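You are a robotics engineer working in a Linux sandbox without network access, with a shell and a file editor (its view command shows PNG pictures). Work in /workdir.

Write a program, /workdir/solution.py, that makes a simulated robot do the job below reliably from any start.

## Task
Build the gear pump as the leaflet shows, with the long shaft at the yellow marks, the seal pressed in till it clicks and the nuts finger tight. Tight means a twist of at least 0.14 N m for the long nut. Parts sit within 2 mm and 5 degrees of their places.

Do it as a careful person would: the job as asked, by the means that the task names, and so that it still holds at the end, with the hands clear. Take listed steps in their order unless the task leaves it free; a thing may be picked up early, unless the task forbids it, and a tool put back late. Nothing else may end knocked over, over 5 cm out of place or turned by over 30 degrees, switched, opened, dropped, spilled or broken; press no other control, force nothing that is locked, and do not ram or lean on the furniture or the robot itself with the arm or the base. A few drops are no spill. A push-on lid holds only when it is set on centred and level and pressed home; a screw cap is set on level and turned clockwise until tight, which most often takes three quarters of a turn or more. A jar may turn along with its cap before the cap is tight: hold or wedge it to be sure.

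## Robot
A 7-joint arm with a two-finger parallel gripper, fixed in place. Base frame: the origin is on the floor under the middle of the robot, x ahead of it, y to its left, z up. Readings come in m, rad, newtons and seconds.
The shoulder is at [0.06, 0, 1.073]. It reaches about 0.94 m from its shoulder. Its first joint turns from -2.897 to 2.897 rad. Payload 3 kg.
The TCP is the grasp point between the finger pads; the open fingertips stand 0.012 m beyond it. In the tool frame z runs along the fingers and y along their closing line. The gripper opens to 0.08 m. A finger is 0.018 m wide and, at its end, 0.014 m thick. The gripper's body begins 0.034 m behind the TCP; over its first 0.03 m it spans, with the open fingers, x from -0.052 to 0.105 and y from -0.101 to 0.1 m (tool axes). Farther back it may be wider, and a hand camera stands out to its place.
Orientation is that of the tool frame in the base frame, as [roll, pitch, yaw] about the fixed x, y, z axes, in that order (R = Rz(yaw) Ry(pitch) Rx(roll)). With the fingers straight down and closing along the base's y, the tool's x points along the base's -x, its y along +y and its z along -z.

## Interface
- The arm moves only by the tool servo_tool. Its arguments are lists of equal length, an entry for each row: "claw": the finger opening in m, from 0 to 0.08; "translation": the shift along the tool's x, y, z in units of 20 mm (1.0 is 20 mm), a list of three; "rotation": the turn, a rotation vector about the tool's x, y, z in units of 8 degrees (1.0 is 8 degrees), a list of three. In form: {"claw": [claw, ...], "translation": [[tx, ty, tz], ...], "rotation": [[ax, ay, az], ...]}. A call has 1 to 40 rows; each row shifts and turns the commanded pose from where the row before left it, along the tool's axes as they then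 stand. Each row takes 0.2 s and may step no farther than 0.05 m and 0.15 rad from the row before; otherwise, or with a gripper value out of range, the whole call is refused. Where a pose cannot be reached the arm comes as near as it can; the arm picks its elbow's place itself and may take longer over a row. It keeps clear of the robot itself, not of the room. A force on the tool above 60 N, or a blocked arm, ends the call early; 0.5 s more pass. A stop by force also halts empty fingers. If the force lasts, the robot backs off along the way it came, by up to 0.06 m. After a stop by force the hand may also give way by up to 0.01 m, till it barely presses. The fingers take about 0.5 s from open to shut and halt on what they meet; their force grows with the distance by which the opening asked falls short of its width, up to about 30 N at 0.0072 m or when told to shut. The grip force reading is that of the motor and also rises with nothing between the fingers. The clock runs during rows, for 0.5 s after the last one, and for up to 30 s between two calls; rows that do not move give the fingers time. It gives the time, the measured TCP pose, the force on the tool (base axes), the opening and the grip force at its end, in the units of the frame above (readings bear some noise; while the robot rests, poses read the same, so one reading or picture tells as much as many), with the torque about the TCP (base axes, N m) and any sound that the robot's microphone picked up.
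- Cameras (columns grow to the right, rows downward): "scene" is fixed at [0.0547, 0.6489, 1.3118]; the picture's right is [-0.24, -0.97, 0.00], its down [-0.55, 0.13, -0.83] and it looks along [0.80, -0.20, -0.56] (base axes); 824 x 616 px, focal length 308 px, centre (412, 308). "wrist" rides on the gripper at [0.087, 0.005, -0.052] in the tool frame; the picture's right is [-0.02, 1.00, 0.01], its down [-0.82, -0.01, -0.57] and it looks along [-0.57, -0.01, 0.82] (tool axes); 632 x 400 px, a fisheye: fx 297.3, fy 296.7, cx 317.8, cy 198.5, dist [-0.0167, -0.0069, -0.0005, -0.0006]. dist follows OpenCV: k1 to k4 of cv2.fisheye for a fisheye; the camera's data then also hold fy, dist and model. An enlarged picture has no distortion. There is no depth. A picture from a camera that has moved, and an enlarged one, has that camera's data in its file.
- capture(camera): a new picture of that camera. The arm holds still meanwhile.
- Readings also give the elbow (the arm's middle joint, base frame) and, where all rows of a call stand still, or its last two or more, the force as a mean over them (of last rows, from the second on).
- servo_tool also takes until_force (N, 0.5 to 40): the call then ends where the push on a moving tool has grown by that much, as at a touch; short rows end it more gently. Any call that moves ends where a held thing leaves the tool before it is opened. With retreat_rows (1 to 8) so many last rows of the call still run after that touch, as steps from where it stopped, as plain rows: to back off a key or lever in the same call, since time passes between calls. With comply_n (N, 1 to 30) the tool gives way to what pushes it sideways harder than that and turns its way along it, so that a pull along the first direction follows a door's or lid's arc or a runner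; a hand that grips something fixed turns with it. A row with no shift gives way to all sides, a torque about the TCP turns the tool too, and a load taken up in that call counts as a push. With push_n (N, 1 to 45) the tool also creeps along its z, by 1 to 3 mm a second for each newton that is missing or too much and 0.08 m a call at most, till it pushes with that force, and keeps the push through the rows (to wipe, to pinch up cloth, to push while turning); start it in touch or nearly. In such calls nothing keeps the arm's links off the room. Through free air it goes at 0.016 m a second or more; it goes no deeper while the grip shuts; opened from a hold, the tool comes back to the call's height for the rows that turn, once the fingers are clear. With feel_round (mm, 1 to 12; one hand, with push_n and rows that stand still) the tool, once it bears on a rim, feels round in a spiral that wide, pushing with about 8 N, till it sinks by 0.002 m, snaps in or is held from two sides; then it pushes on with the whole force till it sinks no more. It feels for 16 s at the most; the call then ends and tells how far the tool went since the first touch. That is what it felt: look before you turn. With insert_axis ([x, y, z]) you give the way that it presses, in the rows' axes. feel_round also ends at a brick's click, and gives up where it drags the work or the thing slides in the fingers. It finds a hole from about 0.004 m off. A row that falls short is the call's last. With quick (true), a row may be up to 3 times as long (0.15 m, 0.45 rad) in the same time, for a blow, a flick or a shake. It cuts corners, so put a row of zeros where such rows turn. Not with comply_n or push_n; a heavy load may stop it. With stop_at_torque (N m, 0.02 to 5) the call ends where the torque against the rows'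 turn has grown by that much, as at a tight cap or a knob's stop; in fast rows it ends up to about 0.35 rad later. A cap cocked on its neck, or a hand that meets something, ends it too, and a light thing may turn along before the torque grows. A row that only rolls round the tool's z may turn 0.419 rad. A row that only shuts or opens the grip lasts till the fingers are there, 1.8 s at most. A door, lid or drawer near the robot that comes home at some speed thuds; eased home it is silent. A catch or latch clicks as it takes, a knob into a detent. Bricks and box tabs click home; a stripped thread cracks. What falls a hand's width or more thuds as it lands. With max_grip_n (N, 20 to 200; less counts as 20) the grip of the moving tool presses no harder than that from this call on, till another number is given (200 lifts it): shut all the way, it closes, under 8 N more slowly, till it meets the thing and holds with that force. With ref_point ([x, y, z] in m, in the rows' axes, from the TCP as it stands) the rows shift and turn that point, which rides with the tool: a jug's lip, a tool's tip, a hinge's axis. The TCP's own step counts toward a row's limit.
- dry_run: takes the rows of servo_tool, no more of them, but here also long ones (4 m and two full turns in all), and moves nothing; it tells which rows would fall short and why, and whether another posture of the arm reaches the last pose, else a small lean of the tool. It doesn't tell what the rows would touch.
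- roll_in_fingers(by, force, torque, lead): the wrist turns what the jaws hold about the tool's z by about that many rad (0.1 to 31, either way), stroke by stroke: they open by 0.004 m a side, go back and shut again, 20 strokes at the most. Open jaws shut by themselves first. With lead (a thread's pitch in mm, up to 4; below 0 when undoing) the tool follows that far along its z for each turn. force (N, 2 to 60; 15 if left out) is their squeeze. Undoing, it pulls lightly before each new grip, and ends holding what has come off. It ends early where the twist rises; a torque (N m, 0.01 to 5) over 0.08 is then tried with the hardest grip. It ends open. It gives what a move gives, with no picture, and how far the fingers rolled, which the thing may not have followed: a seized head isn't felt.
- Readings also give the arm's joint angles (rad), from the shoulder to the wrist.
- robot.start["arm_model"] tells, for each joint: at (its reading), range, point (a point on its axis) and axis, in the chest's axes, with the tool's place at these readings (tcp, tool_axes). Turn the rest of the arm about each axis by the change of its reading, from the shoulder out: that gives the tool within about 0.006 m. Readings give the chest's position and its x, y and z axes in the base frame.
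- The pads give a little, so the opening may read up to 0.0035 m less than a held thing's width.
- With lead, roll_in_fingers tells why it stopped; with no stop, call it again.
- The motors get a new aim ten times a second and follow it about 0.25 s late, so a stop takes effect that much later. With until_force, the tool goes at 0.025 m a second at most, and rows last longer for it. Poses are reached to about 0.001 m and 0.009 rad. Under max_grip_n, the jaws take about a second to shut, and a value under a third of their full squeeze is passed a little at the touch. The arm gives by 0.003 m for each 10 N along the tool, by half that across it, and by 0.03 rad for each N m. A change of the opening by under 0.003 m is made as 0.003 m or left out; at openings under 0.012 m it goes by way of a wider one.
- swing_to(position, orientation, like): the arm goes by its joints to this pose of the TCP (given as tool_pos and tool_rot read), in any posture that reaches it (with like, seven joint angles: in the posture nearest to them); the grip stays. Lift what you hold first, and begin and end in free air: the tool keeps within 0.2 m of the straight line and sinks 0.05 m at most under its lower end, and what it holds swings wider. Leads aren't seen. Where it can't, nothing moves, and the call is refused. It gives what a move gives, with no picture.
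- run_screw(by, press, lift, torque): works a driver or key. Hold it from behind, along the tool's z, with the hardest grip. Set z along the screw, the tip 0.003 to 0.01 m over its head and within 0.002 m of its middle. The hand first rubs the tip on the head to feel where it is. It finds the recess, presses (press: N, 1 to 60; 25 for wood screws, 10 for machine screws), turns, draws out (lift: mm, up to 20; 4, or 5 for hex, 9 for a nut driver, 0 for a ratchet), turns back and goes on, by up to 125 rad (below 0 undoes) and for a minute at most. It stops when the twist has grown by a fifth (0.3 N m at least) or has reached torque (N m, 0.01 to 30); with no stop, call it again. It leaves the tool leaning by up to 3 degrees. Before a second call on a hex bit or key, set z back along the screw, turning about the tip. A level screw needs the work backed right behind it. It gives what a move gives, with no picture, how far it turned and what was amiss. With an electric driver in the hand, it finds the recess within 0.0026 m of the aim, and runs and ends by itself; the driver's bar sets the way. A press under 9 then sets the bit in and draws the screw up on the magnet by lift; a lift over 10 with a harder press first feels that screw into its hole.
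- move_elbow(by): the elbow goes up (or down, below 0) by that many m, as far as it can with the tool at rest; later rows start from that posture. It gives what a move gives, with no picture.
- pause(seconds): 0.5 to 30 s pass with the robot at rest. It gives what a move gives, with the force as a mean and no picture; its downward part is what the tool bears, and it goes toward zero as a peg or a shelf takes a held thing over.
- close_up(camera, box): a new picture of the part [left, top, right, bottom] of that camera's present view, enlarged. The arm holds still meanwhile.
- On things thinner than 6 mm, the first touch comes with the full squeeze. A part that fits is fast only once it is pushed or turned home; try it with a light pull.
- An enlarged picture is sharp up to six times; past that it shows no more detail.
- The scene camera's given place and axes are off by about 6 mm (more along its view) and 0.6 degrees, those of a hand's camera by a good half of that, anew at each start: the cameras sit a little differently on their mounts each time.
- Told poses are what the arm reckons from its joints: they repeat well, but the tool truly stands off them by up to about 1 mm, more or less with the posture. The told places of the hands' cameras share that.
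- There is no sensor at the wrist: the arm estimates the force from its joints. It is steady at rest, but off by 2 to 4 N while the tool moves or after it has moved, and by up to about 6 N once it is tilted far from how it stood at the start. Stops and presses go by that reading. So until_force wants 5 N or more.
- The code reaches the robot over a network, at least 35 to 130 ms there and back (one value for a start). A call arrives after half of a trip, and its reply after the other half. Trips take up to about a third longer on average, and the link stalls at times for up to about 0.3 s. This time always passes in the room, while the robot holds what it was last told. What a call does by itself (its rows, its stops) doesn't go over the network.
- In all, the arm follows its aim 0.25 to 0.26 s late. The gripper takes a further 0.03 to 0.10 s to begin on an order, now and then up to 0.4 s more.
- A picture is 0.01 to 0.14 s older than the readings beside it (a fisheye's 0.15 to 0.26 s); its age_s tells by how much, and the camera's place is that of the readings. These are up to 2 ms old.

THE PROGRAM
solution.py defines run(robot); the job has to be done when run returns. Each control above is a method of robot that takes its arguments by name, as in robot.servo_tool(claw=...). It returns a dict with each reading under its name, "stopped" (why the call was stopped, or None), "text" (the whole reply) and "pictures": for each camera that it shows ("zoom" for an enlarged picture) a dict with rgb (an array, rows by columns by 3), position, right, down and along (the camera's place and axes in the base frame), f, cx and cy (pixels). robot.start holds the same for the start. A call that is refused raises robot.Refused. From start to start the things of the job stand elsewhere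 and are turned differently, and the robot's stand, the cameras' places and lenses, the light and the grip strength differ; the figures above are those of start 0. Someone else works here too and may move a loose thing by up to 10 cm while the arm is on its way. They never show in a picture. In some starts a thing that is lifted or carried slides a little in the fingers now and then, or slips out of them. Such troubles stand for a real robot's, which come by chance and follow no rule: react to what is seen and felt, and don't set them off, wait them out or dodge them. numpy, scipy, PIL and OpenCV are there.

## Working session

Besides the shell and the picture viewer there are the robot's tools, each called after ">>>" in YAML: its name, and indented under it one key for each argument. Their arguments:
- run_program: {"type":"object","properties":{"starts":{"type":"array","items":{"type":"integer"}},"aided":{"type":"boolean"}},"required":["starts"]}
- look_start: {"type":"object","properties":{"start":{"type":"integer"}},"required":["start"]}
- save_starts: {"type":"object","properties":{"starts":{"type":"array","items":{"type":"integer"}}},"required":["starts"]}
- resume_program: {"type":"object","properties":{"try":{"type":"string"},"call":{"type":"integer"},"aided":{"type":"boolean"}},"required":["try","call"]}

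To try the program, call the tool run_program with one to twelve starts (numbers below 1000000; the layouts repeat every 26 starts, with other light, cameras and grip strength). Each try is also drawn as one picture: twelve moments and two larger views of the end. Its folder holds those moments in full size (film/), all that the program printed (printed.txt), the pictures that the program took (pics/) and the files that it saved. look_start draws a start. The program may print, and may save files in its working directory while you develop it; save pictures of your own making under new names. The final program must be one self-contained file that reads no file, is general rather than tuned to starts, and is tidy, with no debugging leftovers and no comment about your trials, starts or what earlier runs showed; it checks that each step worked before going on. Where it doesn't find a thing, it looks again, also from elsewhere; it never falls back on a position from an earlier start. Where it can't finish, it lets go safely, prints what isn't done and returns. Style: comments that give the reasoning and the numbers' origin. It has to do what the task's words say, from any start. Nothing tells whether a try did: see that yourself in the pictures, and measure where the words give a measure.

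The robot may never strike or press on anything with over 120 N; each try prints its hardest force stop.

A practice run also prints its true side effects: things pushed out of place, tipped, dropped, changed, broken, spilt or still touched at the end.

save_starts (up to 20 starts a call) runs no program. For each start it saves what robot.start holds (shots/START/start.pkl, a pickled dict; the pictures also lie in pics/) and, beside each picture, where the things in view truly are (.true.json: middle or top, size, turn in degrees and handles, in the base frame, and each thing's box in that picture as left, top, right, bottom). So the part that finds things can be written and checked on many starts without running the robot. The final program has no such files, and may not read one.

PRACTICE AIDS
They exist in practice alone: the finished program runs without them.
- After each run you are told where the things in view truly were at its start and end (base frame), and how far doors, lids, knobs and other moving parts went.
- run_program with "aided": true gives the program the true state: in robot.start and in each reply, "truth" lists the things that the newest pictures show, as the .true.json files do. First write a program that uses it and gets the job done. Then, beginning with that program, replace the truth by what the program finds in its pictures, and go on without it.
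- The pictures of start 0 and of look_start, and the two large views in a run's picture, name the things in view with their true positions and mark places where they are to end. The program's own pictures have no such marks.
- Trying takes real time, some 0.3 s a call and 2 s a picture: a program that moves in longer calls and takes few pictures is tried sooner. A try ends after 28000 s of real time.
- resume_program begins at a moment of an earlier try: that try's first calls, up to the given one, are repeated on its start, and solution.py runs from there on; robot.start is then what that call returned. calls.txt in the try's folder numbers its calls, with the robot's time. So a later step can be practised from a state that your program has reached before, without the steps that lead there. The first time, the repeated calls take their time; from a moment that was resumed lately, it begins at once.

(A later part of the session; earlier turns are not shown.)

```bash
cd /workdir && sed -n 810,1290p solution.py
```

```text
class Part:
    kind: Kind
    pose: Pose
    match: float = 1.0

    @property
    def lying(self):
        return abs(self.pose.axis[2]) < 0.7

    def settled(self, floor):
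        """The part once it has come to rest, upright or on its side, at that point of a level floor."""
        axis, kind = self.pose.axis, self.kind
        rest, depth = (axis * (1, 1, 0), kind.size[1]) if self.lying else (axis * Z, kind.height)
        return Part(kind, Pose(floor + Z * depth / 2, aligning(axis, unit(rest)) @ self.pose.R))

    def corners(self):
        """Points on the rims of its bulk, and all over a slab's faces."""
        rim = grid(span(-1, 1, 0.4), (-1, 0, 1), (0,)) if self.kind.slab else spokes(12)
        return self.pose @ np.vstack([(rim + Z * end) * size / 2 + Z * z for z, size in self.kind.solids for end in (1, -1)])

    def prisms(self):
        R = self.pose.R
        for z, size in self.kind.solids:
            x, y, middle = self.pose @ (Z * z)
            if self.kind.slab:
                yaw = heading(R[:, 0])
                half = abs(rot(-Z * yaw) @ R) @ size / 2
                yield x, y, yaw, half[0], half[1], 0, middle + half[2]
            else:
                r, half, upright, level = size[0] / 2, size[2] / 2, abs(R[2, 2]), norm(R[:2, 2])
                yield x, y, heading(R[:, 2]), half * level, r - r * upright, r * upright, middle + half * upright + r * level

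    def shown(self, views):
        """From each of up to three standpoints, the view that shows most of it."""
        best = {}
        within = [view for view in views if view.inside(view.project(self.pose.p), 15)]
        for view, _, _, share in sorted(visible(within, self.pose, self.kind.sketch), key=lambda seen: -seen[3]):
            if share > 0.3:
                best.setdefault(next((eye for eye in best if norm(eye - view.pose.p) < 20), tuple(view.pose.p)), view)
        return list(best.values())[:3]

    def weighed(self, views):
        """One standpoint does not tell the distance, so what shows from no other is never sure."""
        return self if len(views) > 1 else replace(self, match=self.match * SURE_MATCH)

    def refitted(self, views, shift, spin=60, tilt=0):
        """The part as the views show it, within about shift mm, and spin and tilt mrad, of its pose."""
        kind, shift = self.kind, np.broadcast_to(shift, 3)
        seen = Part(kind, *fit(views, self.pose, kind.outline, np.r_[shift, 1, 1, spin if kind.period else 1]))
        if tilt:
            # A thin part's tilt toward the camera is hard to see, so it is believed only if it fits clearly better.
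            tilted = Part(kind, *fit(views, self.pose, kind.outline, np.r_[shift, tilt, tilt, spin if kind.period else 1]))
            seen = seen.or_else(tilted, views, 0.06 if kind.size[0] < 25 else 0)
        return seen

    def or_else(self, other, views, lead):
        """The other fit if it is better by that lead, and not merely by turning faint edges out of sight."""
        mine, its = (1 + sum(len(seen[1]) for seen in visible(views, part.pose, part.kind.outline)) for part in (self, other))
        return other if other.match * min(1, 1.05 * its / mine) > self.match + lead else self

    def recognised(self, views, shift, spin):
        """The same for a loose part, which also has to have the right colour in at least half of the views."""
        seen = self.refitted(views, shift, spin, max(self.kind.wobble, spin * self.lying))
        seen.match *= 2 * sum(right_colour(view, seen.kind, seen.pose) for view in views) >= len(views)
        return seen

    def ends(self):
        """Its pose with each end that may be taken for the top; a round part's y axis is made level."""
        for pose in (self.pose, self.pose.turned(X * np.pi))[:1 + self.kind.two_way]:
            if pose.axis[2] > -0.4:
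                angular = self.kind.slab or self.kind.name == "nut"
                yield pose if angular else pose.turned(Z * heading(pose.R[2] + 0.03 * pose.R[0]))

    def overlaps(self, other):
        """Whether two sightings cannot both be true."""
        small, large = sorted((self, other), key=lambda part: part.kind.size[0])
        return (abs(large.pose.inv() @ small.pose.p) < large.kind.size / 2 + small.kind.size[1] / 3 + Z * 20).all()


class Relief:
    """The top surface of everything on the table, as upright prisms."""

    def __init__(self, prisms, leaflet, table):
        self.prisms, self.leaflet, self.table = np.array(prisms), leaflet, table

    def level_with(self, foot):
        """A part that was seen from close by tells the height of its support better than the distant jig does."""
        self.prisms[abs(self.prisms[:, 6] - foot) < 3, 6] = foot
        self.table = foot if abs(self.table - foot) < 3 else self.table

    def gaps(self, points, prisms):
        x, y, yaw, half_x, half_y, radius, _ = prisms.T
        dx, dy = points[:, :1] - x, points[:, 1:2] - y
        along, across = dx * np.cos(yaw) + dy * np.sin(yaw), dy * np.cos(yaw) - dx * np.sin(yaw)
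        return np.hypot((abs(along) - half_x).clip(0), (abs(across) - half_y).clip(0)) - radius

    def tops(self, point, margin):
        return self.prisms[self.gaps(point[None], self.prisms)[0] < margin, 6]

    def depth(self, points, margin):
        """How far the points must rise to clear all that stands within margin of them; below 0 they are clear."""
        near = self.gaps(points.mean(0)[None], self.prisms)[0] < norm(np.ptp(points[:, :2], axis=0)) + margin
        prisms = self.prisms[near]
        tops = np.where(self.gaps(points, prisms) <= margin, prisms[:, 6], self.table).max(1, initial=self.table)
        # The leaflet is a card 250 mm high that leans back by 29 degrees.
        leaflet = ((self.leaflet.inv() @ points)[:, 1] / 0.55).clip(0, 260)
        return (np.maximum(tops, self.table + leaflet) - points[:, 2]).max()


class Bench:
    """Where the jig, the board and the parts are."""

    def __init__(self, jig, scale):
        self.jig, self.board, self.scale = jig, jig, scale
        self.kinds = {kind.name: kind.at_scale(scale) for kind in KINDS}
        self.loose, self.fitted = [], []
        self.cramped = 0  # 1 to 3 while a part is taken that cannot be had with the usual margins

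    def on_board(self, u, v, z=MAT):
        return self.board @ (np.array([u, v, z]) * self.scale)

    def on_jig(self, place, z):
        return self.jig @ Pose(np.r_[place, z] * self.scale)

    def placed(self, frame, prisms):
        for u, v, yaw, *sizes, top in prisms:
            x, y, z = frame @ (np.array([u, v, top]) * self.scale)
            yield (x, y, yaw + heading(frame.R[:, 0]), *np.array(sizes) * self.scale, z)

    def relief(self, without=None):
        prisms = [*self.placed(self.board, [MAT_PRISM] + FIXTURES), *self.placed(self.jig, JIG_PRISMS)]
        prisms += [prism for part in self.loose + self.fitted if part is not without for prism in part.prisms()]
        relief = Relief(prisms, self.board @ Pose(Y * (LEAFLET + 25 * self.cramped)), self.on_board(0, 0, TABLE)[2])
        if without:
            relief.level_with(without.corners()[:, 2].min())
        return relief

    def stack(self):
        """The height of the pump's top face over the rear cover's."""
        return sum(part.kind.height for part in self.fitted if part.kind.slab)

    def blockers(self, eye, bystanders=()):
        """The pump, its foot, the rack and all pins, a little shrunk so that what lies on them still shows."""
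        s = self.scale
        pins = [(self.on_jig(place, STUD_TOP / 2).p, np.array([8, 8, STUD_TOP]) * s) for place in STUDS]
        pins += [(part.pose.p, part.kind.solids[0][1]) for part in self.fitted if not part.kind.slab]
        pins += [(part.pose @ (Z * z), size) for part in bystanders for z, size in part.kind.solids
                 if not part.kind.slab and abs(part.pose.axis[2]) > 0.9]
        return [box(self.jig, np.array([-51, -28, -25]) * s, (51 * s, 28 * s, self.stack() - 2.5)),
                box(self.jig, np.array([-79, -59, -42]) * s, np.array([79, 59, -27.5]) * s),
                box(self.board, np.array([149, -5, -45]) * s, np.array([354, 19, -22]) * s),
                *(Box(Pose(p, rot(Z * heading(eye - p))), size * (0.35, 0.44, 0.47)) for p, size in pins)]

    def move_jig(self, pose):
        for part in self.fitted:
            part.pose = pose @ self.jig.inv() @ part.pose
        self.jig = pose

    def missing(self, kind):
        needed = sum(step.name == kind.name for step in STEPS)
        return needed - sum(part.kind is kind for part in self.loose + self.fitted)

    def candidates(self, views, kind, lying):
        """Fits of the likeliest sightings, till enough of them are sure."""
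        if self.missing(kind) <= 0:
            return []
        mat, relief = self.on_board(0, 0)[2], self.relief()
        z = mat + kind.size[1 if lying else 2] / 2
        seen = [(score, pose, view) for view in views for score, pose in sightings(view, kind, kind.orientations(lying), z)]
        rough, parts = [], []
        for _, pose, view in sorted(seen, key=lambda sighting: -sighting[0])[:120]:
            # The table, the mat and the pegs are 8 mm apart in height, and a part that fell may lie on the jig's foot
            # or the rack. The other views tell which it is.
            tops = relief.tops(pose.p, 12) - mat
            for level in z + np.r_[np.array([-8, 0, 8]) * self.scale, tops[(tops > 10) & (tops < 25)]]:
                part = Part(kind, Pose(view.on_level(view.project(pose.p[None]), level)[0], pose.R))
                if self.vacant(part):
                    shown = part.shown(views)
                    rough.append(replace(part, match=match(shown, part.pose, kind.sketch, kind.blur)).weighed(shown))
        for guess in sorted(rough, key=lambda part: -part.match):
            sure = [part for part in parts if part.match > SURE_MATCH]
            if len(parts) > (30 if len(sure) < self.missing(kind) else 2 * len(sure) + 2):
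                break
            if not any(guess.overlaps(part) for part in sure):
                shown = guess.shown(views)
                parts.append(guess.recognised(shown, 1.5 * kind.blur, 80).weighed(shown))
        return parts

    def vacant(self, part):
        """Whether a loose part can lie there: not on the pump, in the leaflet, in a fixture or in another part."""
        u, v, _ = self.jig.inv() @ part.pose.p / self.scale
        if abs(u) < 52 and abs(v) < 29 or v > 135 or (self.relief().tops(part.pose.p, 1) > part.pose.p[2] + 2).any():
            return False
        if abs(u) < 62 and abs(v + 238) < 7 and part.lying:  # the board's label looks like a row of lying nuts
            return False
        return not any(part.overlaps(other) for other in self.loose)

    def wants(self, part):
        return self.missing(part.kind) > 0 and self.vacant(part)


# ------------------------------------------------------------------ planning

RELEASE = 7  # how much wider than a part the fingers open to let it go, in mm
ROAD = 140  # how far in front of the pump's middle the hand, which is 204 mm wide, can turn any way


@dataclass
class Grasp:
    tool: Pose
    opening: float
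    held: Part  # with its pose in the tool's frame


def covered(held):
    """How much of a held part's height lies on both pads, which are 18 mm square."""
    kind, shares = held.kind, []
    for side in (0.5, -0.5):
        foot = (held.pose.inv() @ (0, side * kind.grip, 8)) * (1, 1, 0) * kind.slab
        x, _, z = (held.pose @ (foot + np.linspace(-0.5, 0.5, 100)[:, None] * Z * kind.height)).T
        shares.append(np.mean((abs(x) < 9) & (abs(z - 3) < 9)))
    return min(shares) * kind.height


class Planner:
    """Chooses poses for the hand. It always comes from above, so a pose that clears the relief can be reached."""

    def __init__(self, arm, bench):
        self.arm, self.bench = arm, bench

    def shortfall(self, relief, tool, openings, margin):
        """How much higher than the pose the hand has to stay; it is placed to about 0.7 mm."""
        return max(0.0, relief.depth(tool @ hand_points(*openings), margin) + 0.7)

    def reachable(self, relief, tool):
        joints = self.arm.posture(tool)
        return (joints is not None and relief.depth(self.arm.forearm(joints), 10) < -5
                and self.arm.posture(tool + Z * 35) is not None)

    def effort(self, tool):
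        """Small for an upright hand that need not turn far from how it stands."""
        return angle(tool.axis, -Z) + 0.1 * angle(tool.R[:, 1], self.arm.aim.R[:, 1])

    def hidden(self, relief, tool, part):
        """Whether a stud or the rack stands between the part and the camera while the hand hovers over this pose."""
        sight = np.linspace(part.pose.p + Z * part.kind.height / 2, tool @ self.arm.mount.p + Z * part.kind.hover, 30)
        return not part.kind.slab and relief.depth(sight[4:], 5) > 0

    def spins(self, kind):
        """The turns about its axis with which a part may go onto the jig."""
        if not kind.period:
            return span(0, 2 * np.pi, np.pi / 12)[1:]
        first = 0
        if kind.name == "idler gear":  # a gap has to face the drive gear's tooth, and the two turn against each other
            drive = next(part for part in self.bench.fitted if part.kind.name == "drive gear")
            first = kind.period / 2 - heading((self.bench.jig.inv() @ drive.pose).R[:, 0])
        return first + np.arange(0, 2 * np.pi - 0.01, kind.period)

    def seating(self, held, step):
        """The pose in which a held part goes home, and from how high it must slide there by itself; or None."""
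        return self.seat_with(held, step, 1) or self.seat_with(held, step, 0)

    def seat_with(self, held, step, spare):
        """The same with so many mm to spare, as a part never sits in the fingers quite as planned."""
        kind, relief, options = held.kind, self.bench.relief(), []
        if angle(held.pose.axis, -Z) > kind.lean + 0.07 or norm(np.cross(held.pose.p - Z * 5, held.pose.axis)) > 8:
            return None
        for spin in self.spins(kind):
            seat = self.bench.on_jig(step.place, step.home).turned(Z * spin)
            tool = seat @ held.pose.inv()
            drop = self.shortfall(relief, tool, (kind.grip, kind.grip + RELEASE), 0.6 + min(spare, 1))
            if drop < kind.drop + 1 - spare:
                cost = 0.2 * drop + self.effort(tool) + 2 * self.hidden(relief, tool, Part(kind, seat))
                options.append((cost, seat, drop, tool))
        options.sort(key=lambda option: option[0])
        return next(((seat, drop) for _, seat, drop, tool in options if self.reachable(relief, tool)), None)

    def holds(self, part, fitting):
        """Costs and poses of the hand on the part, with the part's pose; for fitting, only those that are square enough."""
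        kind, fine = part.kind, np.pi / (36 if self.bench.cramped else 12)
        leans = [lean for lean in np.arange(-14, 15) * 0.15 if not fitting or abs(lean) <= kind.lean]
        spins = np.arange(0, 2 * np.pi - 0.01, np.pi if kind.slab else np.pi / 3 if kind.name == "nut" else fine)
        # A part that lies close to something is taken off its middle.
        shifts = (0, -5, 5) if fitting or not kind.slab else (0, -30, 30)
        rolls = np.array([0, -1, 1]) * (0.04 if fitting else 0.1) if kind.slab else (0,)
        for pose in part.ends():
            corners = np.pi / 6 * (kind.name == "nut" and part.lying)  # a lying nut has no upright flats
            for spin, lean, shift, roll in itertools.product(spins + corners, leans, shifts, rolls):
                R = rot(X * roll) @ down(spin, lean)
                touch = rot(Z * spin) @ (shift, 0, (kind.height - kind.bite) / 2)
                tool = pose @ Pose(touch - R[:, 2] * (12 - kind.bite / 2), R)
                if tool.axis[2] < -0.6 and abs(tool.R[2, 1]) < (0.4 if kind.period else 0.15):
                    # A lean below 0 lowers the camera till it sees a pin side-on and cannot tell its tilt.
                    side_on = 2.5 * max(-lean, 0) * kind.pin
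                    yield self.effort(tool) + 2 * abs(roll) + 0.5 * bool(shift) + side_on, tool, pose

    def grips(self, part, fitting, origin=None):
        """The holds that are clear of all else, the roomiest first; origin is the part before a planned move."""
        kind, relief = part.kind, self.bench.relief(without=origin or part)
        holds = sorted(self.holds(part, fitting), key=lambda hold: hold[0] + self.hidden(relief, hold[1], part))
        offered, full = set(), min(kind.bite, kind.height)
        tiers = [(16, 5, 0.7 * full), (12, 2, 0.7 * full), (7, 1, min(2.5, 0.6 * full)), (5, 0.7, min(2.5, 0.6 * full))]
        for room, margin, least in tiers[:3 + (self.bench.cramped > 1)]:
            for _, tool, pose in holds:
                tool = tool + Z * self.shortfall(relief, tool, (kind.grip, kind.grip + room), margin)
                held = Part(kind, tool.inv() @ pose)
                seat = tuple(np.r_[held.pose.p, held.pose.axis * 20, held.pose.R[:, 0] * 4 * bool(kind.period)].round())
                if seat not in offered and covered(held) >= least and self.reachable(relief, tool):
                    offered.add(seat)
                    yield Grasp(tool, kind.grip + room, held)

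    def direct_grasp(self, part, step, origin=None):
        return next((grasp for spare in (3, 2, 1) for grasp in self.grips(part, True, origin)
                     if self.seat_with(grasp.held, step, spare)), None)

    def righting_grasp(self, part, step, origin=None):
        grasps = itertools.islice(self.grips(part, False, origin), 150)
        return next((grasp for grasp in grasps if self.berth(grasp.held, step, origin or part)), None)

    def grasp(self, part, step):
        """One from which the part can be fitted, or else stood up, or at least laid where there is more room; or None."""
        grasps = itertools.islice(self.grips(part, False), 4 * part.lying)
        return (self.direct_grasp(part, step) or self.righting_grasp(part, step)
                or next((grasp for grasp in grasps if self.berth(grasp.held, step, part, lying=True)), None))

    def berth(self, held, step, origin=None, lying=False):
        """The held part's pose as it is put on a free patch of the mat for a better grip, and the part then; or None."""
        bench, kind, relief = self.bench, held.kind, self.bench.relief(without=origin)
        spots = [bench.on_board(u, v) for u, v in grid(span(-300, 300, 30), span(-210, -100, 20))]
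        others = relief.prisms[1:]
        spots.sort(key=lambda spot: max(0, norm(spot - self.arm.shoulder) - 730) - relief.gaps(spot[None], others).min())
        # A squat part rights itself from a slant of 0.3 rad, which spares the hand that much of its pitch.
        squat, flat = kind.height < kind.size[0] and not kind.slab, kind.height < kind.size[0] / 3 or lying
        slants, drop = (np.pi / 2, -np.pi / 2) if lying else (0, 0.3, -0.3) if squat else (0,), 9 if flat else 1
        for slant, spot in itertools.product(slants, spots[:12:3]):
            tools = []
            for yaw in span(0, 2 * np.pi, np.pi / 6)[1:]:
                tool = Pose(R=rot(Z * yaw) @ held.pose.R.T).turned(Y * slant)
                foot = np.r_[(tool @ held.pose.p)[:2], (tool @ held.corners())[:, 2].min()]
                tools.append(tool + (spot - foot))
            for tool in sorted(tools, key=self.effort):
                pose = tool @ held.pose
                if (relief.depth(tool @ held.corners(), 12) < 1.5
                        and self.shortfall(relief, tool, (kind.grip + RELEASE,), 4) < drop and self.reachable(relief, tool)):
                    part = Part(kind, pose).settled(spot)
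                    if (self.righting_grasp if lying else self.direct_grasp)(part, step, origin):
                        return pose, part
        return None

    def low_road(self, held, step):
        """Poses, 20 mm apart and no higher than need be, that take the held part to a free spot in front of the jig."""
        arm, bench, relief = self.arm, self.bench, self.bench.relief()
        # A stud is come at from its own side, so that the part is over the pump for as short a way as can be.
        spots = [bench.on_jig((2 * step.place[0] + aside, -ROAD), MAT).p for aside in (0, -30, 30, -60, 60, -90, 90)]
        spot = max(spots, key=lambda spot: min(45, relief.gaps(spot[None], relief.prisms[1:]).min()))
        start, load = arm.aim, np.r_[hand_points(arm.width), held.corners()]
        u, v, _ = bench.jig.inv() @ start @ held.pose.p / bench.scale
        points = [start.p]
        for goal in [bench.on_jig((np.clip(u, -ROAD, ROAD), -ROAD), MAT).p] * int(v > -ROAD) + [spot]:
            way = (goal - points[-1] - start.R @ held.pose.p) * (1, 1, 0)
            points += list(points[-1] + span(0, norm(way), 20)[1:, None] * unit(way))
        poses = [Pose(p, rot(Z * (heading(p - arm.shoulder) - heading(start.p - arm.shoulder))) @ start.R) for p in points]
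        needs, order = np.array([relief.depth(pose @ load, 22) + 8 for pose in poses]).clip(0), np.arange(len(poses))
        ramped = (pose + Z * (needs - 25 * abs(order - i)).max() for i, pose in enumerate(poses))
        return list(itertools.takewhile(lambda pose: self.reachable(relief, pose), ramped))[:40]

    def clear(self, tool, opening, without=None):
        relief = self.bench.relief(without)
        return self.shortfall(relief, tool, (opening,), 1) == 0 and self.reachable(relief, tool)

    def haul(self, part, step):
        """For a slab beyond reach: where the shut fingertips come down behind it, where they end, and its pose then."""
        kind, mat = part.kind, self.bench.on_board(0, 0)[2]
        outward = unit(part.pose.R[:, 1] * (1, 1, 0)) * np.sign(part.pose.R[:, 1] @ (part.pose.p - self.arm.shoulder))

        def behind(pose, gap, lean):
            brim = pose.p + outward * (kind.grip / 2 + gap) + Z * kind.height / 2
            tip = brim + (outward * np.tan(lean) - Z) * min(5, brim[2] - mat - 1.3)
            return Pose(tip, down(heading(outward), lean)) @ Pose((9, 0, -12))

        # A plate either stays level on its rails, which reach 18 mm from its middle, or comes right off them.
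        ends = part.pose + outward * -11, part.pose + (outward * -56 + Z * (mat + kind.height / 2 - part.pose.p[2]))
        for end, lean in itertools.product(ends, (0.3, 0.45, 0.6, 0.7, 0.8)):
            first, last = behind(part.pose, 5, lean), behind(end, 0, lean)
            if self.clear(first, 0) and self.clear(last, 0, part) and self.direct_grasp(Part(kind, end), step, part):
                return first, last, end
        return None

    def drag(self, part, opening):
        """The ends of a stroke, with the fingertips resting on the part, toward where it can be gripped; or None."""
        kind, bench, relief = part.kind, self.bench, self.bench.relief(without=part)
        (z, size), front = kind.solids[-1], -bench.board.R[:, 1]
        spot = Z * z + Y * 12 * kind.slab * np.sign(part.pose.R[:, 1] @ front)  # a slab that leans must not be levered up
        if part.lying:  # any way but lengthwise it would roll from under the fingers
            depth, along = size[1], unit(part.pose.axis * (1, 1, 0))
            directions = along, -along
        else:
            depth, along = kind.height, part.pose.R[:, 0] if kind.slab else bench.board.R[:, 0]
            directions = [rot(Z * turn) @ front for turn in (0, -0.5, 0.5, -1, 1, -1.57, 1.57)]
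        floor = np.r_[part.pose.p[:2], bench.on_board(0, 0)[2]]
        for way, direction, yaw in itertools.product((25, 50, 75, 100), directions, (np.pi / 2, -np.pi / 2)):
            now, then, goal = (part.settled(floor + direction * far) for far in (0, 40, way))
            stroke = [Pose(there.pose @ spot + Z * (depth / 2 + 12), down(heading(along) + yaw)) for there in (part, then)]
            # After one stroke it may still be on what it leans on now, but it must not meet anything higher.
            if (relief.depth(then.corners(), 0) < relief.depth(now.corners(), 0) + 1.5
                    and relief.depth(goal.corners(), 3) < 1.5 and all(self.clear(tool, opening, part) for tool in stroke)
                    and any(self.grips(goal, not goal.lying, part))):
                return stroke
        return None

    def pinch(self, part):
        """A pose of the hand on a standing pin, with the fingers closing across their present line; or None."""
        tools = (tool for _, tool, _ in sorted(self.holds(part, True), key=lambda hold: hold[0]))
        return next((tool for tool in tools if abs(tool.R[:, 1] @ self.arm.aim.R[:, 1]) < 0.3 and self.clear(tool, 20)), None)

    def tamping(self, kind, step):
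        """The pose and the opening with which the fingertips rest on a part that is home, or None."""
        bench, relief = self.bench, self.bench.relief()
        # They straddle what stands out of it: the shaft, the stud or the dowels.
        opening = (53 if kind.slab else {"seal": 12, "washer": 8}.get(kind.name, 0)) * bench.scale
        opening += 2 * (0 < opening < 20)
        top = bench.on_jig(step.place, step.home) + Z * kind.height / 2
        tools = [top @ Pose(down(yaw, pitch) @ (9 * np.sign(pitch), 0, -12), down(yaw, pitch))
                 for yaw in span(0, 2 * np.pi, np.pi if kind.slab else np.pi / 6)[1:] for pitch in (0, -0.3)]
        return next(((tool, opening) for tool in sorted(tools, key=self.effort)
                     if self.shortfall(relief, tool, (opening,), 0.5) < 2 and self.reachable(relief, tool)), None)


# ------------------------------------------------------------------ getting about and looking


class Scout:
    """Carries the hand through free air, and keeps the bench's model true with the hand's camera."""

    def __init__(self, arm):
        self.arm, self.bench = arm, None
        self.held = None  # the part in the fingers, with its pose in the tool's frame

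    def check(self, stopped=None):
        if self.held and self.arm.width < self.held.kind.grip / 2:
            part, self.held = self.held, None
            raise Lost(f"the {part.kind.name} slipped out of the fingers")
        if stopped:
            raise Setback(f"a move through free air ended early ({stopped})")

    def load(self):
        """The points of the hand and of what it holds, in the tool's frame."""
        points = hand_points(self.arm.width)
        return np.r_[points, self.held.corners()] if self.held else points

    def raised(self, pose, level):
        """The pose with all of the hand above that level, and its joint angles or None."""
        for _ in range(2):
            pose, joints = self.arm.stretched(pose + Z * max(0, level - (pose @ self.load())[:, 2].min()))
        return pose, joints

    def rise(self, way):
        """Straight up, slowly at first, so that a part leaves its hole or the fingers a part without a jerk."""
        heights = [height for height in np.cumsum([2, 4, 7, 10] + [20] * 20) if height < way] + [way]
        self.check(self.arm.follow([self.arm.aim + Z * height for height in heights]))

    def travel(self, goal):
        """Up, and across to the goal or to above it."""
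        arm, relief = self.arm, self.bench.relief()
        for room in (14, 28, 45, 75, 120):
            (start, _), (end, last) = (self.raised(pose, relief.prisms[:, 6].max() + room) for pose in (arm.aim, goal))
            if last is None:
                continue
            if start.p[2] > arm.aim.p[2] + 1:
                self.check(arm.move(start, step=25))
            path = np.linspace(arm.joints, last, 25)[1:]
            if all(relief.depth(arm.kinematics(joints)[0] @ self.load(), 8) < -9 for joints in path):
                return self.check(arm.swing(end, last))
        raise Setback("there is no clear way for the hand")

    def lower(self, goal):
        """Down among the parts; it ends at a light touch, in case something has been put there."""
        self.check(self.arm.move(goal, step=5, rest=2, until_force=10))

    def approach(self, goal, opening=None):
        arm = self.arm
```

```bash
cd /workdir && sed -n 1290,1560p solution.py
```

```text
        arm = self.arm
        if norm((goal.p - arm.aim.p)[:2]) > 8 or norm(rotvec(goal.R @ arm.aim.R.T)) > 0.15:
            self.travel(goal)
        if opening is not None and opening != arm.claw:
            arm.jaws(opening)
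        self.lower(goal)

    def look(self, point, radius, bystanders=()):
        view = self.arm.zoom(point, radius)
        view.blockers += self.bench.blockers(view.pose.p, bystanders)
        return view

    def look_at(self, part):
        others = [other for other in self.bench.loose if other is not part]
        return self.look(part.pose.p, max(25, 0.7 * part.kind.size.max()), others)

    def perch(self, eye):
        """Puts the camera at eye, looking down with the fingers 30 degrees off, or else aslant over the same spot."""
        arm, ahead = self.arm, heading(self.bench.board.R[:, 1])
        spot, hinge = np.r_[eye[:2], self.bench.on_board(0, 0)[2]], unit(np.cross(eye - arm.shoulder, Z))
        slants, turns = (0, 0.12, -0.12, 0.25, -0.25, 0.4, -0.4, 0.6), (0, -0.15, -0.3, -0.45, -0.6, -0.9, 0.5)
        for slant, turn in itertools.product(slants, turns):
            R = down(ahead + turn, 0.42)
            pose = Pose(spot, rot(hinge * slant)) @ Pose(eye - spot - R @ arm.mount.p, R)
            if arm.posture(pose) is not None:
                self.travel(pose)
                return arm.jaws(0 if self.held else 80)
        raise Setback("the camera cannot be brought there")

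    def find_jig(self):
        """Looks out and down from shoulder height, first the way the hand stands, then to either side."""
        arm, scale = self.arm, 0.96  # the middle of the kits' sizes
        ahead = heading(arm.pose.p - arm.shoulder)
        arm.move(arm.aim + Z * max(0, arm.shoulder[2] - arm.aim.p[2]), claw=80)
        for reach, turn in itertools.product((480, 560), (0, 0.6, -0.6, 1.2, -1.2)):
            pose = Pose(arm.shoulder, rot(Z * (ahead + turn))) @ Pose((reach, 0, 50), down(np.pi, 0.15))
            joints = arm.posture(pose)
            if joints is None or arm.swing(pose, joints):
                continue
            arm.rest()
            rgb, tried = arm.robot.capture(camera="wrist")["pictures"]["wrist"]["rgb"], []
            for patch in yellow_patches(rgb, 12):
                if len(tried) < 6 and all(norm(patch.mean(0) - pixel) > 25 for pixel in tried):
                    tried.append(patch.mean(0))
                    view = arm.zoom(arm.camera.p + 450 * arm.sight(tried[-1]), 140)
                    for guess in jig_guesses(view, scale):
                        jig, quality = fit([view], guess, scaled(jig_outline(), scale), (4, 4, 8, 15, 15, 30), 2000)
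                        # A drawing of the jig has no studs that stand up, and matches far less well.
                        if quality > 0.55 and norm(jig.p - arm.shoulder) < 1000:
                            return jig, scale
        raise Trouble("the jig with its yellow marks was not found")

    def calibrate(self):
        """Finds the jig, the kit's scale and the camera's true place from views all round the jig."""
        arm, outline, shots = self.arm, jig_outline(), []
        rough, scale = self.find_jig()
        jig, state, anchors = rough, np.r_[np.zeros(12), 100 * scale], outline[::9, :3]

        def errors(x):
            points = rough.nudged(x) @ (anchors * x[12] / 100)
            for view, _ in shots:
                view.pose = view.told.nudged(x[6:12])
            misses = [(view.project(points) - pixels).ravel() * 200 / view.f for view, pixels in shots]
            return np.concatenate(misses + [x[6:12] * 0.05, [(x[12] - 96) * 0.05]])  # weak priors for the first views

        side, back = np.pi / 2, 2.9
        for yaw, pitch, distance in ((0, 0, 330), (0, 0, 220), (0, -0.3, 260), (-side, 0, 330), (-side, 0, 220),
                                     (-side, 0.4, 220), (side, 0, 330), (side, 0.4, 220), (side, 0, 220),
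                                     (back, 0.6, 280), (back, 0.6, 200)):
            pose = arm.facing(jig.p, down(heading(-jig.R[:, 1]) + yaw, pitch), distance)
            if arm.posture(pose) is None:
                continue
            self.bench = Bench(jig, scale)
            self.travel(pose)
            arm.rest()
            view = arm.zoom(jig.p + Z * 10, 90)
            guesses = [jig, *itertools.islice(jig_guesses(view, scale), 2)]
            seen, quality = max((fit([view], guess, scaled(outline, scale), (3, 3, 3, 12, 12, 20)) for guess in guesses),
                                key=lambda result: result[1])
            if quality > 0.5:
                shots.append((view, view.project(seen @ (anchors * scale))))
                solution = least_squares(errors, state, loss="cauchy" if len(shots) > 7 else "linear", f_scale=0.15)
                state = solution.x
                jig, arm.correction, scale = rough.nudged(state), state[6:12], state[12] / 100
        if len(shots) < 5 or solution.fun.std() > 1:
            raise Trouble("the views of the jig do not agree")
        self.bench = Bench(Pose(jig.p, aligning(jig.axis, Z) @ jig.R), scale)  # the table is level

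    def survey(self, shift):
        """Pictures of strips across the board, each from above it and from the next strip toward the middle."""
        bench, views = self.bench, []
        stands = {u: (u, u - 190 * np.sign(u - 1)) for u in (-380, -190, 0, 190, 380)}
        for stand in stands:
            self.perch(bench.on_board(stand, shift - 95, MAT + 400))
            views += [self.look(bench.on_board(u, v), 120 * bench.scale)
                      for u in stands if stand in stands[u] for v in (-205, 10)]
        return views

    def inspect(self, part):
        """A doubtful sighting, fitted again from half as far."""
        views = []
        for side in (-45, 45):
            with suppress(Setback):  # a sighting that cannot be got at must not end the search for the others
                self.perch(part.pose.p + self.bench.board.R @ (side, -45, 215))
                views.append(self.look_at(part))
        return part.recognised(views, 2.5, 200)

    def identify(self, views, kinds, lying):
        """Adds the missing parts of these kinds that are seen for sure; returns the doubtful sightings."""
        bench, doubts, known = self.bench, [], -1
        while known < len(bench.loose):  # once a part has been named, it no longer crowds out those of other kinds
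            known = len(bench.loose)
            parts = [part for kind in kinds for part in bench.candidates(views, kind, lying)]
            for part in sorted(parts, key=lambda part: -part.match):
                like = [other for other in doubts if other.kind is part.kind]
                if part.match > GOOD_MATCH and bench.wants(part) and len(like) < 4 and not any(map(part.overlaps, like)):
                    seen = part if part.match > SURE_MATCH + 0.1 * lying else self.inspect(part)
                    seen.match -= 0.07 * (lying and part.kind.name == "dowel")  # any straight edge matches half of it
                    (bench.loose if seen.match > CLOSE_MATCH and bench.vacant(seen) else doubts).append(seen)
        return doubts

    def take_stock(self, shift):
        """Forgets the parts that are no longer where they were, and looks for all that are missing."""
        bench, views = self.bench, self.survey(shift)
        for part in list(bench.loose):
            shown = part.shown(views)
            if len(shown) > 1 and part.refitted(shown, 1).match < GOOD_MATCH:
                bench.loose.remove(part)
        # Slabs come first, since their holes pass for small parts; a part is upright unless none is found so.
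        slabs, small = ([kind for kind in bench.kinds.values() if kind.slab == slab] for slab in (True, False))
        doubts = self.identify(views, slabs, False) + self.identify(views, small, False)
        doubts += self.identify(views, [kind for kind in small if kind.name != "washer"], True)
        # The kit is complete, so a part that is still missing is most likely the best of the doubtful sightings.
        for part in sorted(doubts, key=lambda part: -part.match):
            if part.match > GOOD_MATCH + 0.05 and bench.wants(part):
                bench.loose.append(part)

    def spot_jig(self, radius):
        """Whether the jig can be made out from where the hand stands; its pose is then brought up to date."""
        bench, view = self.bench, self.look(self.bench.jig.p, radius)
        if self.held:
            pose = self.arm.pose @ self.held.pose
            view.blockers += [Box(pose @ Pose(Z * z), size / 2 + 1) for z, size in self.held.kind.solids]
        outline, best = scaled(np.r_[jig_outline(), jig_silhouette()], bench.scale), CLOSE_MATCH
        by_marks = ((guess, 5) for guess in jig_guesses(view, bench.scale))
        for guess, shift in itertools.chain([(bench.jig, 1), (bench.jig, 5)], by_marks):
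            level = Pose(np.r_[guess.p[:2], bench.board.p[2]], guess.R)
            pose, quality = fit([view], level, outline, (shift, shift, 0.3, 0.01, 0.01, 10 * shift))
            if quality > best:
                best = quality
                bench.move_jig(pose)
            if best > SURE_MATCH:
                break
        return best > CLOSE_MATCH

    def find_jig_again(self):
        """The jig is not fixed, and a part that goes in a little askew slides it along the mat."""
        stands = [(0, -70, 250), (-90, -110, 330), (90, -110, 330)]
        radius = 95
        while not self.spot_jig(radius):
            if not stands:
                raise Setback("the jig is not where it was")
            self.perch(self.bench.jig @ stands.pop(0))
            radius += 40


# ------------------------------------------------------------------ the job

PITCH = 1.25  # of the studs' M8 thread
FLAT = np.pi / 3
JAMMED = 0.4  # N m; in a long, fast stroke the arm's estimate of a twist wanders by up to 0.3
PRESS_FITS = ("dowel", "seal")
SHIFTS = (0, 60, -50)  # of one survey's standpoints after another: over the board, nearer its back, nearer its front


class Fitter(Scout):
    """Builds the pump."""

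    @property
    def planner(self):
        return Planner(self.arm, self.bench)

    def choose(self, step):
        """The loose part that is easiest to take for this step."""
        bench = self.bench
        parts = sorted((part for part in bench.loose if part.kind.name == step.name),
                       key=lambda part: norm(part.pose.p - self.arm.shoulder))
        if not parts:
            raise Lost(f"no {step.name} is to be seen")
        for bench.cramped in range(4):
            for way, part in itertools.product((self.planner.direct_grasp, self.draw_near, self.planner.grasp), parts):
                if way(part, step):
                    return part
        bench.cramped = 0
        if parts[0].lying or not parts[0].kind.pin:
            self.drag_clear(parts[0])
        raise Setback(f"the fingers find no room at the {step.name}")

    def draw_near(self, part, step):
        """Pulls a slab toward the robot if that brings it within reach of an upright hand."""
        plan = part.kind.slab and self.planner.haul(part, step)
        if plan:
            first, last, end = plan
            self.approach(first, 0)
            self.check(self.arm.move(last, step=3, until_force=10))
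            part.pose = end
            self.arm.move(last + unit(first.p - last.p) * 4)
            self.rise(25)
        return bool(plan)

    def drag_clear(self, part):
        """Strokes a part that has fallen against something toward the open mat; it then has to be found anew."""
        opening = 60 * part.kind.slab
        stroke = self.planner.drag(part, opening)
        for _ in range(2 * bool(stroke)):  # the fingertips hold no better than the mat, so the part lags behind them
            self.approach(stroke[0] + Z * 5, opening)
            self.check(self.arm.move(stroke[0] + Z * -4, step=4, rest=2))  # the arm gives by 4 mm under about 8 N
            self.arm.move(stroke[1] + Z * -4, step=4, until_force=20)
            self.rise(25)
        self.bench.loose.remove(part)

    def pick(self, part, step):
        arm, kind, grasp, from_above = self.arm, part.kind, None, None
        for looks in range(5):
            grasp = self.planner.grasp(part, step) or grasp
            if not grasp:
                raise Setback(f"the fingers find no room at the {kind.name}")
            across = grasp.tool.R[:, 1]
            hover = grasp.tool + unit(Z - across * across[2]) * kind.hover
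            if looks and norm(hover.p - arm.aim.p) < 4 and norm(rotvec(hover.R @ arm.aim.R.T)) < 0.15 or looks == 4:
                break
            self.approach(hover, grasp.opening)
            seen = part.recognised([self.look_at(part)], 1.5, 60)
            if seen.match < GOOD_MATCH:  # it may only be hidden from here
                seen = from_above = from_above or self.inspect(part)
            if seen.match < (CLOSE_MATCH if seen is from_above else GOOD_MATCH):
                self.bench.loose.remove(part)
                raise Lost(f"the {kind.name} is not where it was")
            # A grasp that only just had room is kept if the part is within the hand's own accuracy of where it was planned.
            shift, part.pose = seen.pose.p - part.pose.p, seen.pose
            grasp = replace(grasp, tool=grasp.tool + shift) if norm(shift) < 1.5 else None
        arm.claw = grasp.opening
        self.lower(grasp.tool)
        arm.jaws(0)
        self.bench.loose.remove(part)
        # The pads give by up to 3.5 mm, and a nut that is taken by its corners is 2 mm wider.
        if not -3.5 < arm.width - kind.grip < 2.5:
            width = arm.width
            arm.jaws(grasp.opening)
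            raise Lost(f"the fingers closed to {width:.0f} mm, which is not the {kind.name}'s width")
        self.held = grasp.held
        self.rise(32)
        arm.rest()
        self.study_grip()

    def study_grip(self):
        """Measures how the part sits in the fingers: it moves as they shut, and it may slide later."""
        self.check()
        view = self.look_at(Part(self.held.kind, self.arm.pose @ self.held.pose))
        expected = Part(self.held.kind, self.arm.pose @ self.held.pose)
        spin = 50 if expected.kind.slab else 250  # a shaft rolls into the pads' grooves
        seen = expected.refitted([view], 1, spin, 25)
        if seen.match < SURE_MATCH:
            # A part slides downward. A fit that has it sideways off the pads has most likely mistaken its distance.
            slid, pads = expected.refitted([view], 3.5, spin, 150), self.arm.pose @ (Z * 4)
            sideways = norm((slid.pose @ (expected.pose.inv() @ pads) - pads)[:2])
            seen = seen.or_else(slid, [view], 0.06 + 0.025 * sideways)
        if seen.match > FAINT_MATCH:
            self.held.pose = self.arm.pose.inv() @ seen.pose
        return seen.match > FAINT_MATCH
```

```bash
cd /workdir && sed -n 1560,1830p solution.py
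```

```text
    def let_go(self):
        kind, self.held = self.held.kind, None
        self.arm.jaws(kind.grip + RELEASE)
        self.rise(kind.hover)

    def set_down(self, step):
        """Puts the held part on a free patch of the mat, upright if the grip allows it."""
        arm, kind = self.arm, self.held.kind
        berth = self.planner.berth(self.held, step) or self.planner.berth(self.held, step, lying=True)
        if not berth:
            raise Trouble(f"there is no place to set the {kind.name} down")
        pose, part = berth
        self.approach(pose @ self.held.pose.inv() + Z * 20)
        self.study_grip()
        tool = pose @ self.held.pose.inv()
        drop = self.planner.shortfall(self.bench.relief(), tool, (kind.grip + RELEASE,), 1)
        self.approach(tool + Z * (drop + 3))
        arm.press(tool + Z * (drop or -2), 6, step=1.5)
        self.bench.loose.append(part)
        self.let_go()

    def ferry(self, step):
        """Takes the held part to the jig slowly and low, so that it does not bounce far if it slips."""
        road = self.planner.low_road(self.held, step)
        if len(road) > 1:
            if road[0].p[2] > self.arm.aim.p[2] + 1:
                self.check(self.arm.move(road[0]))
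            self.check(self.arm.follow(road[1:]))

    def seating(self, step):
        seating = self.planner.seating(self.held, step)
        if not seating:
            raise Setback(f"the {step.name} has turned in the fingers")
        return seating

    def offer(self, step, attempt):
        """Brings the held part over its place and slides it on as far as the fingers can follow."""
        arm, kind = self.arm, self.held.kind
        lead_in = (step.entry - step.home) * self.bench.scale
        seat, drop = self.seating(step)
        # A slab has to be well up for the camera to see the studs under it.
        self.approach(seat @ self.held.pose.inv() + Z * (lead_in + (35 if kind.slab else 15)))
        self.find_jig_again()
        if not self.study_grip():
            raise Setback(f"the {kind.name} cannot be made out in the fingers")
        seat, drop = self.seating(step)
        # Later attempts feel round the place, by about the chamfers' width.
        if attempt:
            seat = seat.turned(Z * 0.06 * np.sin(2 * attempt) * ("gear" in kind.name)) + rot(Z * 2.4 * attempt) @ X * 0.7
        home = seat @ self.held.pose.inv()
        self.approach(home + Z * (lead_in + 3))
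        # A dowel is only started, as it slides in the fingers beyond 25 N; a nut stays on the thread's end.
        part_way = {"dowel": (lead_in - 6, 20, 2.8 + 0.3 * min(attempt, 4)), "nut": (lead_in - 1.5, 6, 3)}
        goal, limit, slack = part_way.get(kind.name, (1, 14, 2))
        goal = max(goal, drop)
        first = goal if goal > lead_in - 8 else lead_in - 5
        left = arm.press(home + Z * first, limit)
        if left < 1.5 and first > goal:
            left = arm.press(home + Z * goal, limit, step=7)
        self.check()
        if left > slack:
            self.rise(home.p[2] + lead_in + 10 - arm.aim.p[2])
            raise Setback(f"the {kind.name} caught on something {left:.0f} mm early")
        return seat

    def find_in_place(self, kind, pose):
        """The pose of a part that should be at this one, or has stuck on the way down to it."""
        on_jig = self.bench.jig.inv() @ pose
        for side in (0, -60, 60):
            if side:
                self.perch(pose.p + self.bench.jig.R @ (side, -60, 170))
                self.find_jig_again()
                pose = self.bench.jig @ on_jig
            self.arm.rest()
            view = self.look_at(Part(kind, pose))
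            seen = Part(kind, pose).refitted([view], (0.5, 0.5, 1), 100)
            for lift in sorted(span(-3, 24, 0.75), key=lambda lift: -match([view], pose + Z * lift, kind.outline, 0.4))[:6]:
                if seen.match < SURE_MATCH:
                    seen = seen.or_else(Part(kind, pose + Z * lift).refitted([view], (0.5, 0.5, 1), 300, 30), [view], 0.03)
            if seen.match > GOOD_MATCH and norm((seen.pose.p - pose.p)[:2]) < 3:
                return Pose(seen.pose.p, aligning(seen.pose.axis, Z) @ seen.pose.R)
        raise Lost(f"the {kind.name} is not to be seen in its place")

    def tamp(self, kind, step, height):
        """Presses on a part that stands that high with the fingertips; returns how high they feel it then."""
        arm, plan = self.arm, self.planner.tamping(kind, step)
        if not plan:
            raise Trouble(f"the fingers cannot get at the {kind.name} to press it home")
        tool, opening = plan
        self.approach(tool + Z * (height + 12), opening)
        self.lower(tool + Z * (height + 2))
        # A press fit takes 42 N at most, and the force reading is off by up to 6 N.
        beyond = 2.5 if kind.name == "seal" else 0  # there it is the click that ends the push
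        height = arm.press(tool + Z * -beyond, 52 if kind.name in PRESS_FITS else 20, step=5) - beyond
        self.rise(12)
        return height

    def true_up(self, part):
        """Pinches a cocked dowel upright over its hole, first along one line and then across it."""
        for _ in range(2):
            tool = self.planner.pinch(part)
            if tool:
                self.approach(tool, 20)
                self.arm.jaws(0)
                self.arm.jaws(20)
                self.rise(part.kind.hover)

    def drive_home(self, kind, step, seat):
        """Lets go of the part and makes sure that it is home; returns its pose."""
        if self.held:
            self.let_go()
        pose = self.find_in_place(kind, seat)
        height = pose.p[2] - seat.p[2]
        home = height < 1.2 and kind.name not in PRESS_FITS
        for attempt in range(3):
            if not home:
                if attempt and kind.name == "dowel":
                    self.true_up(Part(kind, seat + Z * height))
                height = self.tamp(kind, step, max(height, 0))
                home = height < 1.5 and (kind.name != "seal" or bool(self.arm.sounds))
        if not home:
            raise Trouble(f"the {kind.name} does not go home; it is {height:.1f} mm above its place")
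        return Pose(seat.p, pose.R)

    def start_thread(self):
        """A first quarter turn about the nut's own axis, which is not quite the hand's; returns the nut's pose."""
        arm, grip = self.arm, self.held.pose
        nut, turn = arm.aim @ grip, min(np.pi / 2, arm.limits[6, 1] - 0.05 - arm.joints[6])
        arm.follow([nut.turned(Z * -a) @ grip.inv() for a in span(0, max(turn, 0.01), 0.14)[1:]], stop_at_torque=JAMMED)
        self.check()
        kind, self.held = self.held.kind, None
        arm.jaws(kind.size[0] + 3.5)  # clear of its corners, and no wider, to be clear of the next nut
        return arm.pose @ grip

    def wind_up(self, turn, opening, **options):
        """Turns the open hand back by whole flats and shuts it on the nut; returns how much of the turn it can make."""
        arm = self.arm
        low, high = arm.limits[6] + (0.12, -0.15)
        back = min((arm.joints[6] - low) // FLAT, np.ceil((arm.joints[6] + turn - high) / FLAT)).clip(0) * FLAT
        stroke = min(turn, high - arm.joints[6] + back)
        rolls = [arm.aim.turned(Z * -a) for a in span(0, back, 0.41)]
        ready = rolls[-1] + Z * -PITCH * stroke / (2 * np.pi)
        self.check(arm.follow(rolls + [ready] * 2, [opening] * (len(rolls) + 1) + [0], **options))
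        return stroke

    def run_down(self, turn):
        """Turns the nut between the open fingers clockwise, in strokes as long as the wrist allows."""
        arm, opening = self.arm, self.arm.claw
        while turn > 0.2:
            stroke = self.wind_up(turn, opening)
            if arm.follow([arm.aim.turned(Z * a) for a in span(0, stroke, 0.41)[1:]], stop_at_torque=JAMMED):
                break
            turn -= stroke
        arm.jaws(opening)

    def tighten(self):
        """Turns the nut on by thirds of a flat; returns whether it has stopped and begun to prise the fingers apart.

        The arm's estimate of a twist is too rough to show 0.14 N m. But a flat is 7 mm wide, so it takes 0.2 N m to
        force even the weakest grip, of 30 N, open. The grip is capped, which keeps the twist under about 0.45 N m.
        """
        arm, opening, tight = self.arm, self.arm.claw, False
        stroke = self.wind_up(4 * FLAT, opening, max_grip_n=35)
        narrowest = arm.width
        while stroke > FLAT / 4 and not tight:
            self.check(arm.follow([arm.aim.turned(Z * FLAT / 3)]))
            stroke, narrowest = stroke - FLAT / 3, min(narrowest, arm.width)
            tight = arm.width > narrowest + 0.55  # on a nut that turns freely the opening wanders by 0.3 mm
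        arm.jaws(opening, max_grip_n=200)
        return tight

    def screw_on(self, kind, step, pose):
        """Runs the nut down till a third of a turn is left, then tightens it; returns its pose."""
        arm, bench = self.arm, self.bench
        pose, tight = self.start_thread() if self.held else pose, False
        for _ in range(12):
            pose = self.find_in_place(kind, pose)
            if not self.spot_jig(95):  # little of the jig shows from here, but the nut moves with it
                bench.move_jig(bench.jig + (pose.p - bench.on_jig(step.place, 0).p) * (0.6, 0.6, 0))
            seat = bench.on_jig(step.place, step.home)
            height = pose.p[2] - seat.p[2]
            if tight and height < 1:
                self.rise(kind.bite + 8)
                return pose
            # The nearest pair of flats that the wrist can turn to; a turn to the left lowers its joint's angle.
            yaw = heading(arm.aim.R[:, 0])
            turns = wrap(heading(pose.R[:, 0]) - yaw, FLAT) + np.array([0, FLAT, -FLAT])
            yaw += next(turn for turn in turns if arm.limits[6, 0] + 0.05 < arm.joints[6] - turn < arm.limits[6, 1] - 0.05)
            tool = Pose(seat.p + Z * (height + kind.height / 2 + 12.5 - kind.bite), down(yaw))
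            if norm(tool.p - arm.aim.p) > 8:
                self.approach(tool, kind.size[0] + 3.5)
            self.check(arm.move(tool, rest=1))
            grip, tight = tool.inv() @ pose, False
            if height > 0.8:
                self.run_down((height - 0.4) * (0.9 if height > 3 else 1) * 2 * np.pi / PITCH)
            else:
                tight = self.tighten()
            if "crack" in arm.sounds:
                raise Trouble("a thread has been stripped")
            pose = arm.pose @ grip
        raise Trouble("a nut does not get tight")

    def fetch(self, step):
        """Ends with a part for this step held so that it can be fitted."""
        for _ in range(4):
            if not self.held:
                self.pick(self.choose(step), step)
            if self.planner.seating(self.held, step):
                return
            self.set_down(step)
        raise Setback(f"the {step.name} cannot be gripped squarely")

    def fit_part(self, step, seat=None):
        """Does one step, whatever goes wrong on the way; seat is the part's pose if it is on the pump already."""
        kind, offers = self.bench.kinds[step.name], 0
        for attempt in range(12):
            try:
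                if attempt and not self.held and not seat:
                    self.take_stock(SHIFTS[attempt % 3])
                if self.held and not seat and offers == 5:  # it may sit askew in the fingers in a way that does not show
                    self.set_down(step)
                    offers = 0
                if not seat:
                    self.fetch(step)
                    offers += 1
                    if offers == 1:
                        self.ferry(step)
                    seat = self.offer(step, offers - 1)
                pose = (self.screw_on if kind.name == "nut" else self.drive_home)(kind, step, seat)
                return self.bench.fitted.append(Part(kind, pose))
            except Setback as setback:
                print(f"{kind.name}: {setback}; trying again")
                if isinstance(setback, Lost):
                    seat, offers = None, 0
        raise Trouble(f"the {kind.name} could not be fitted")

    def go_round(self):
        """Tries the first three nuts once more, since one may slacken as the next draws the stack together."""
        for step, nut in list(zip(STEPS, self.bench.fitted))[-4:-1]:
            self.bench.fitted.remove(nut)
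            self.fit_part(step, nut.pose)

    def withdraw(self):
        """Sets down what is still held, and takes the hand up and away from the work."""
        if self.held:
            self.set_down(STEPS[len(self.bench.fitted)])
        if self.bench:
            self.perch(self.bench.on_board(0, -130, MAT + 380))


def run(robot):
    fitter = Fitter(Arm(robot, robot.start))
    try:
        fitter.calibrate()
        for shift in SHIFTS:  # a part that is overlooked could be knocked away
            if len(fitter.bench.loose) < len(STEPS):
                with suppress(Setback):
                    fitter.take_stock(shift)
        for step in STEPS:
            fitter.fit_part(step)
        fitter.go_round()
        print("The pump is built.")
    except (Trouble, robot.Refused) as trouble:
        left = STEPS[len(fitter.bench.fitted) if fitter.bench else 0:]
        print(f"Not finished: {trouble}. Still to be fitted: {', '.join(step.name for step in left)}.")
    try:
        fitter.withdraw()
    except (Trouble, robot.Refused) as trouble:
        print(f"The hand could not be taken clear: {trouble}.")
```

```bash
cd /workdir && rm -rf tmp/src_039 && cp -r src tmp/src_039 && cp solution.py tmp/solution_039.py && df -h /workdir | tail -1
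```

```text
/dev/vda        252G   12G   70G  14% /
```

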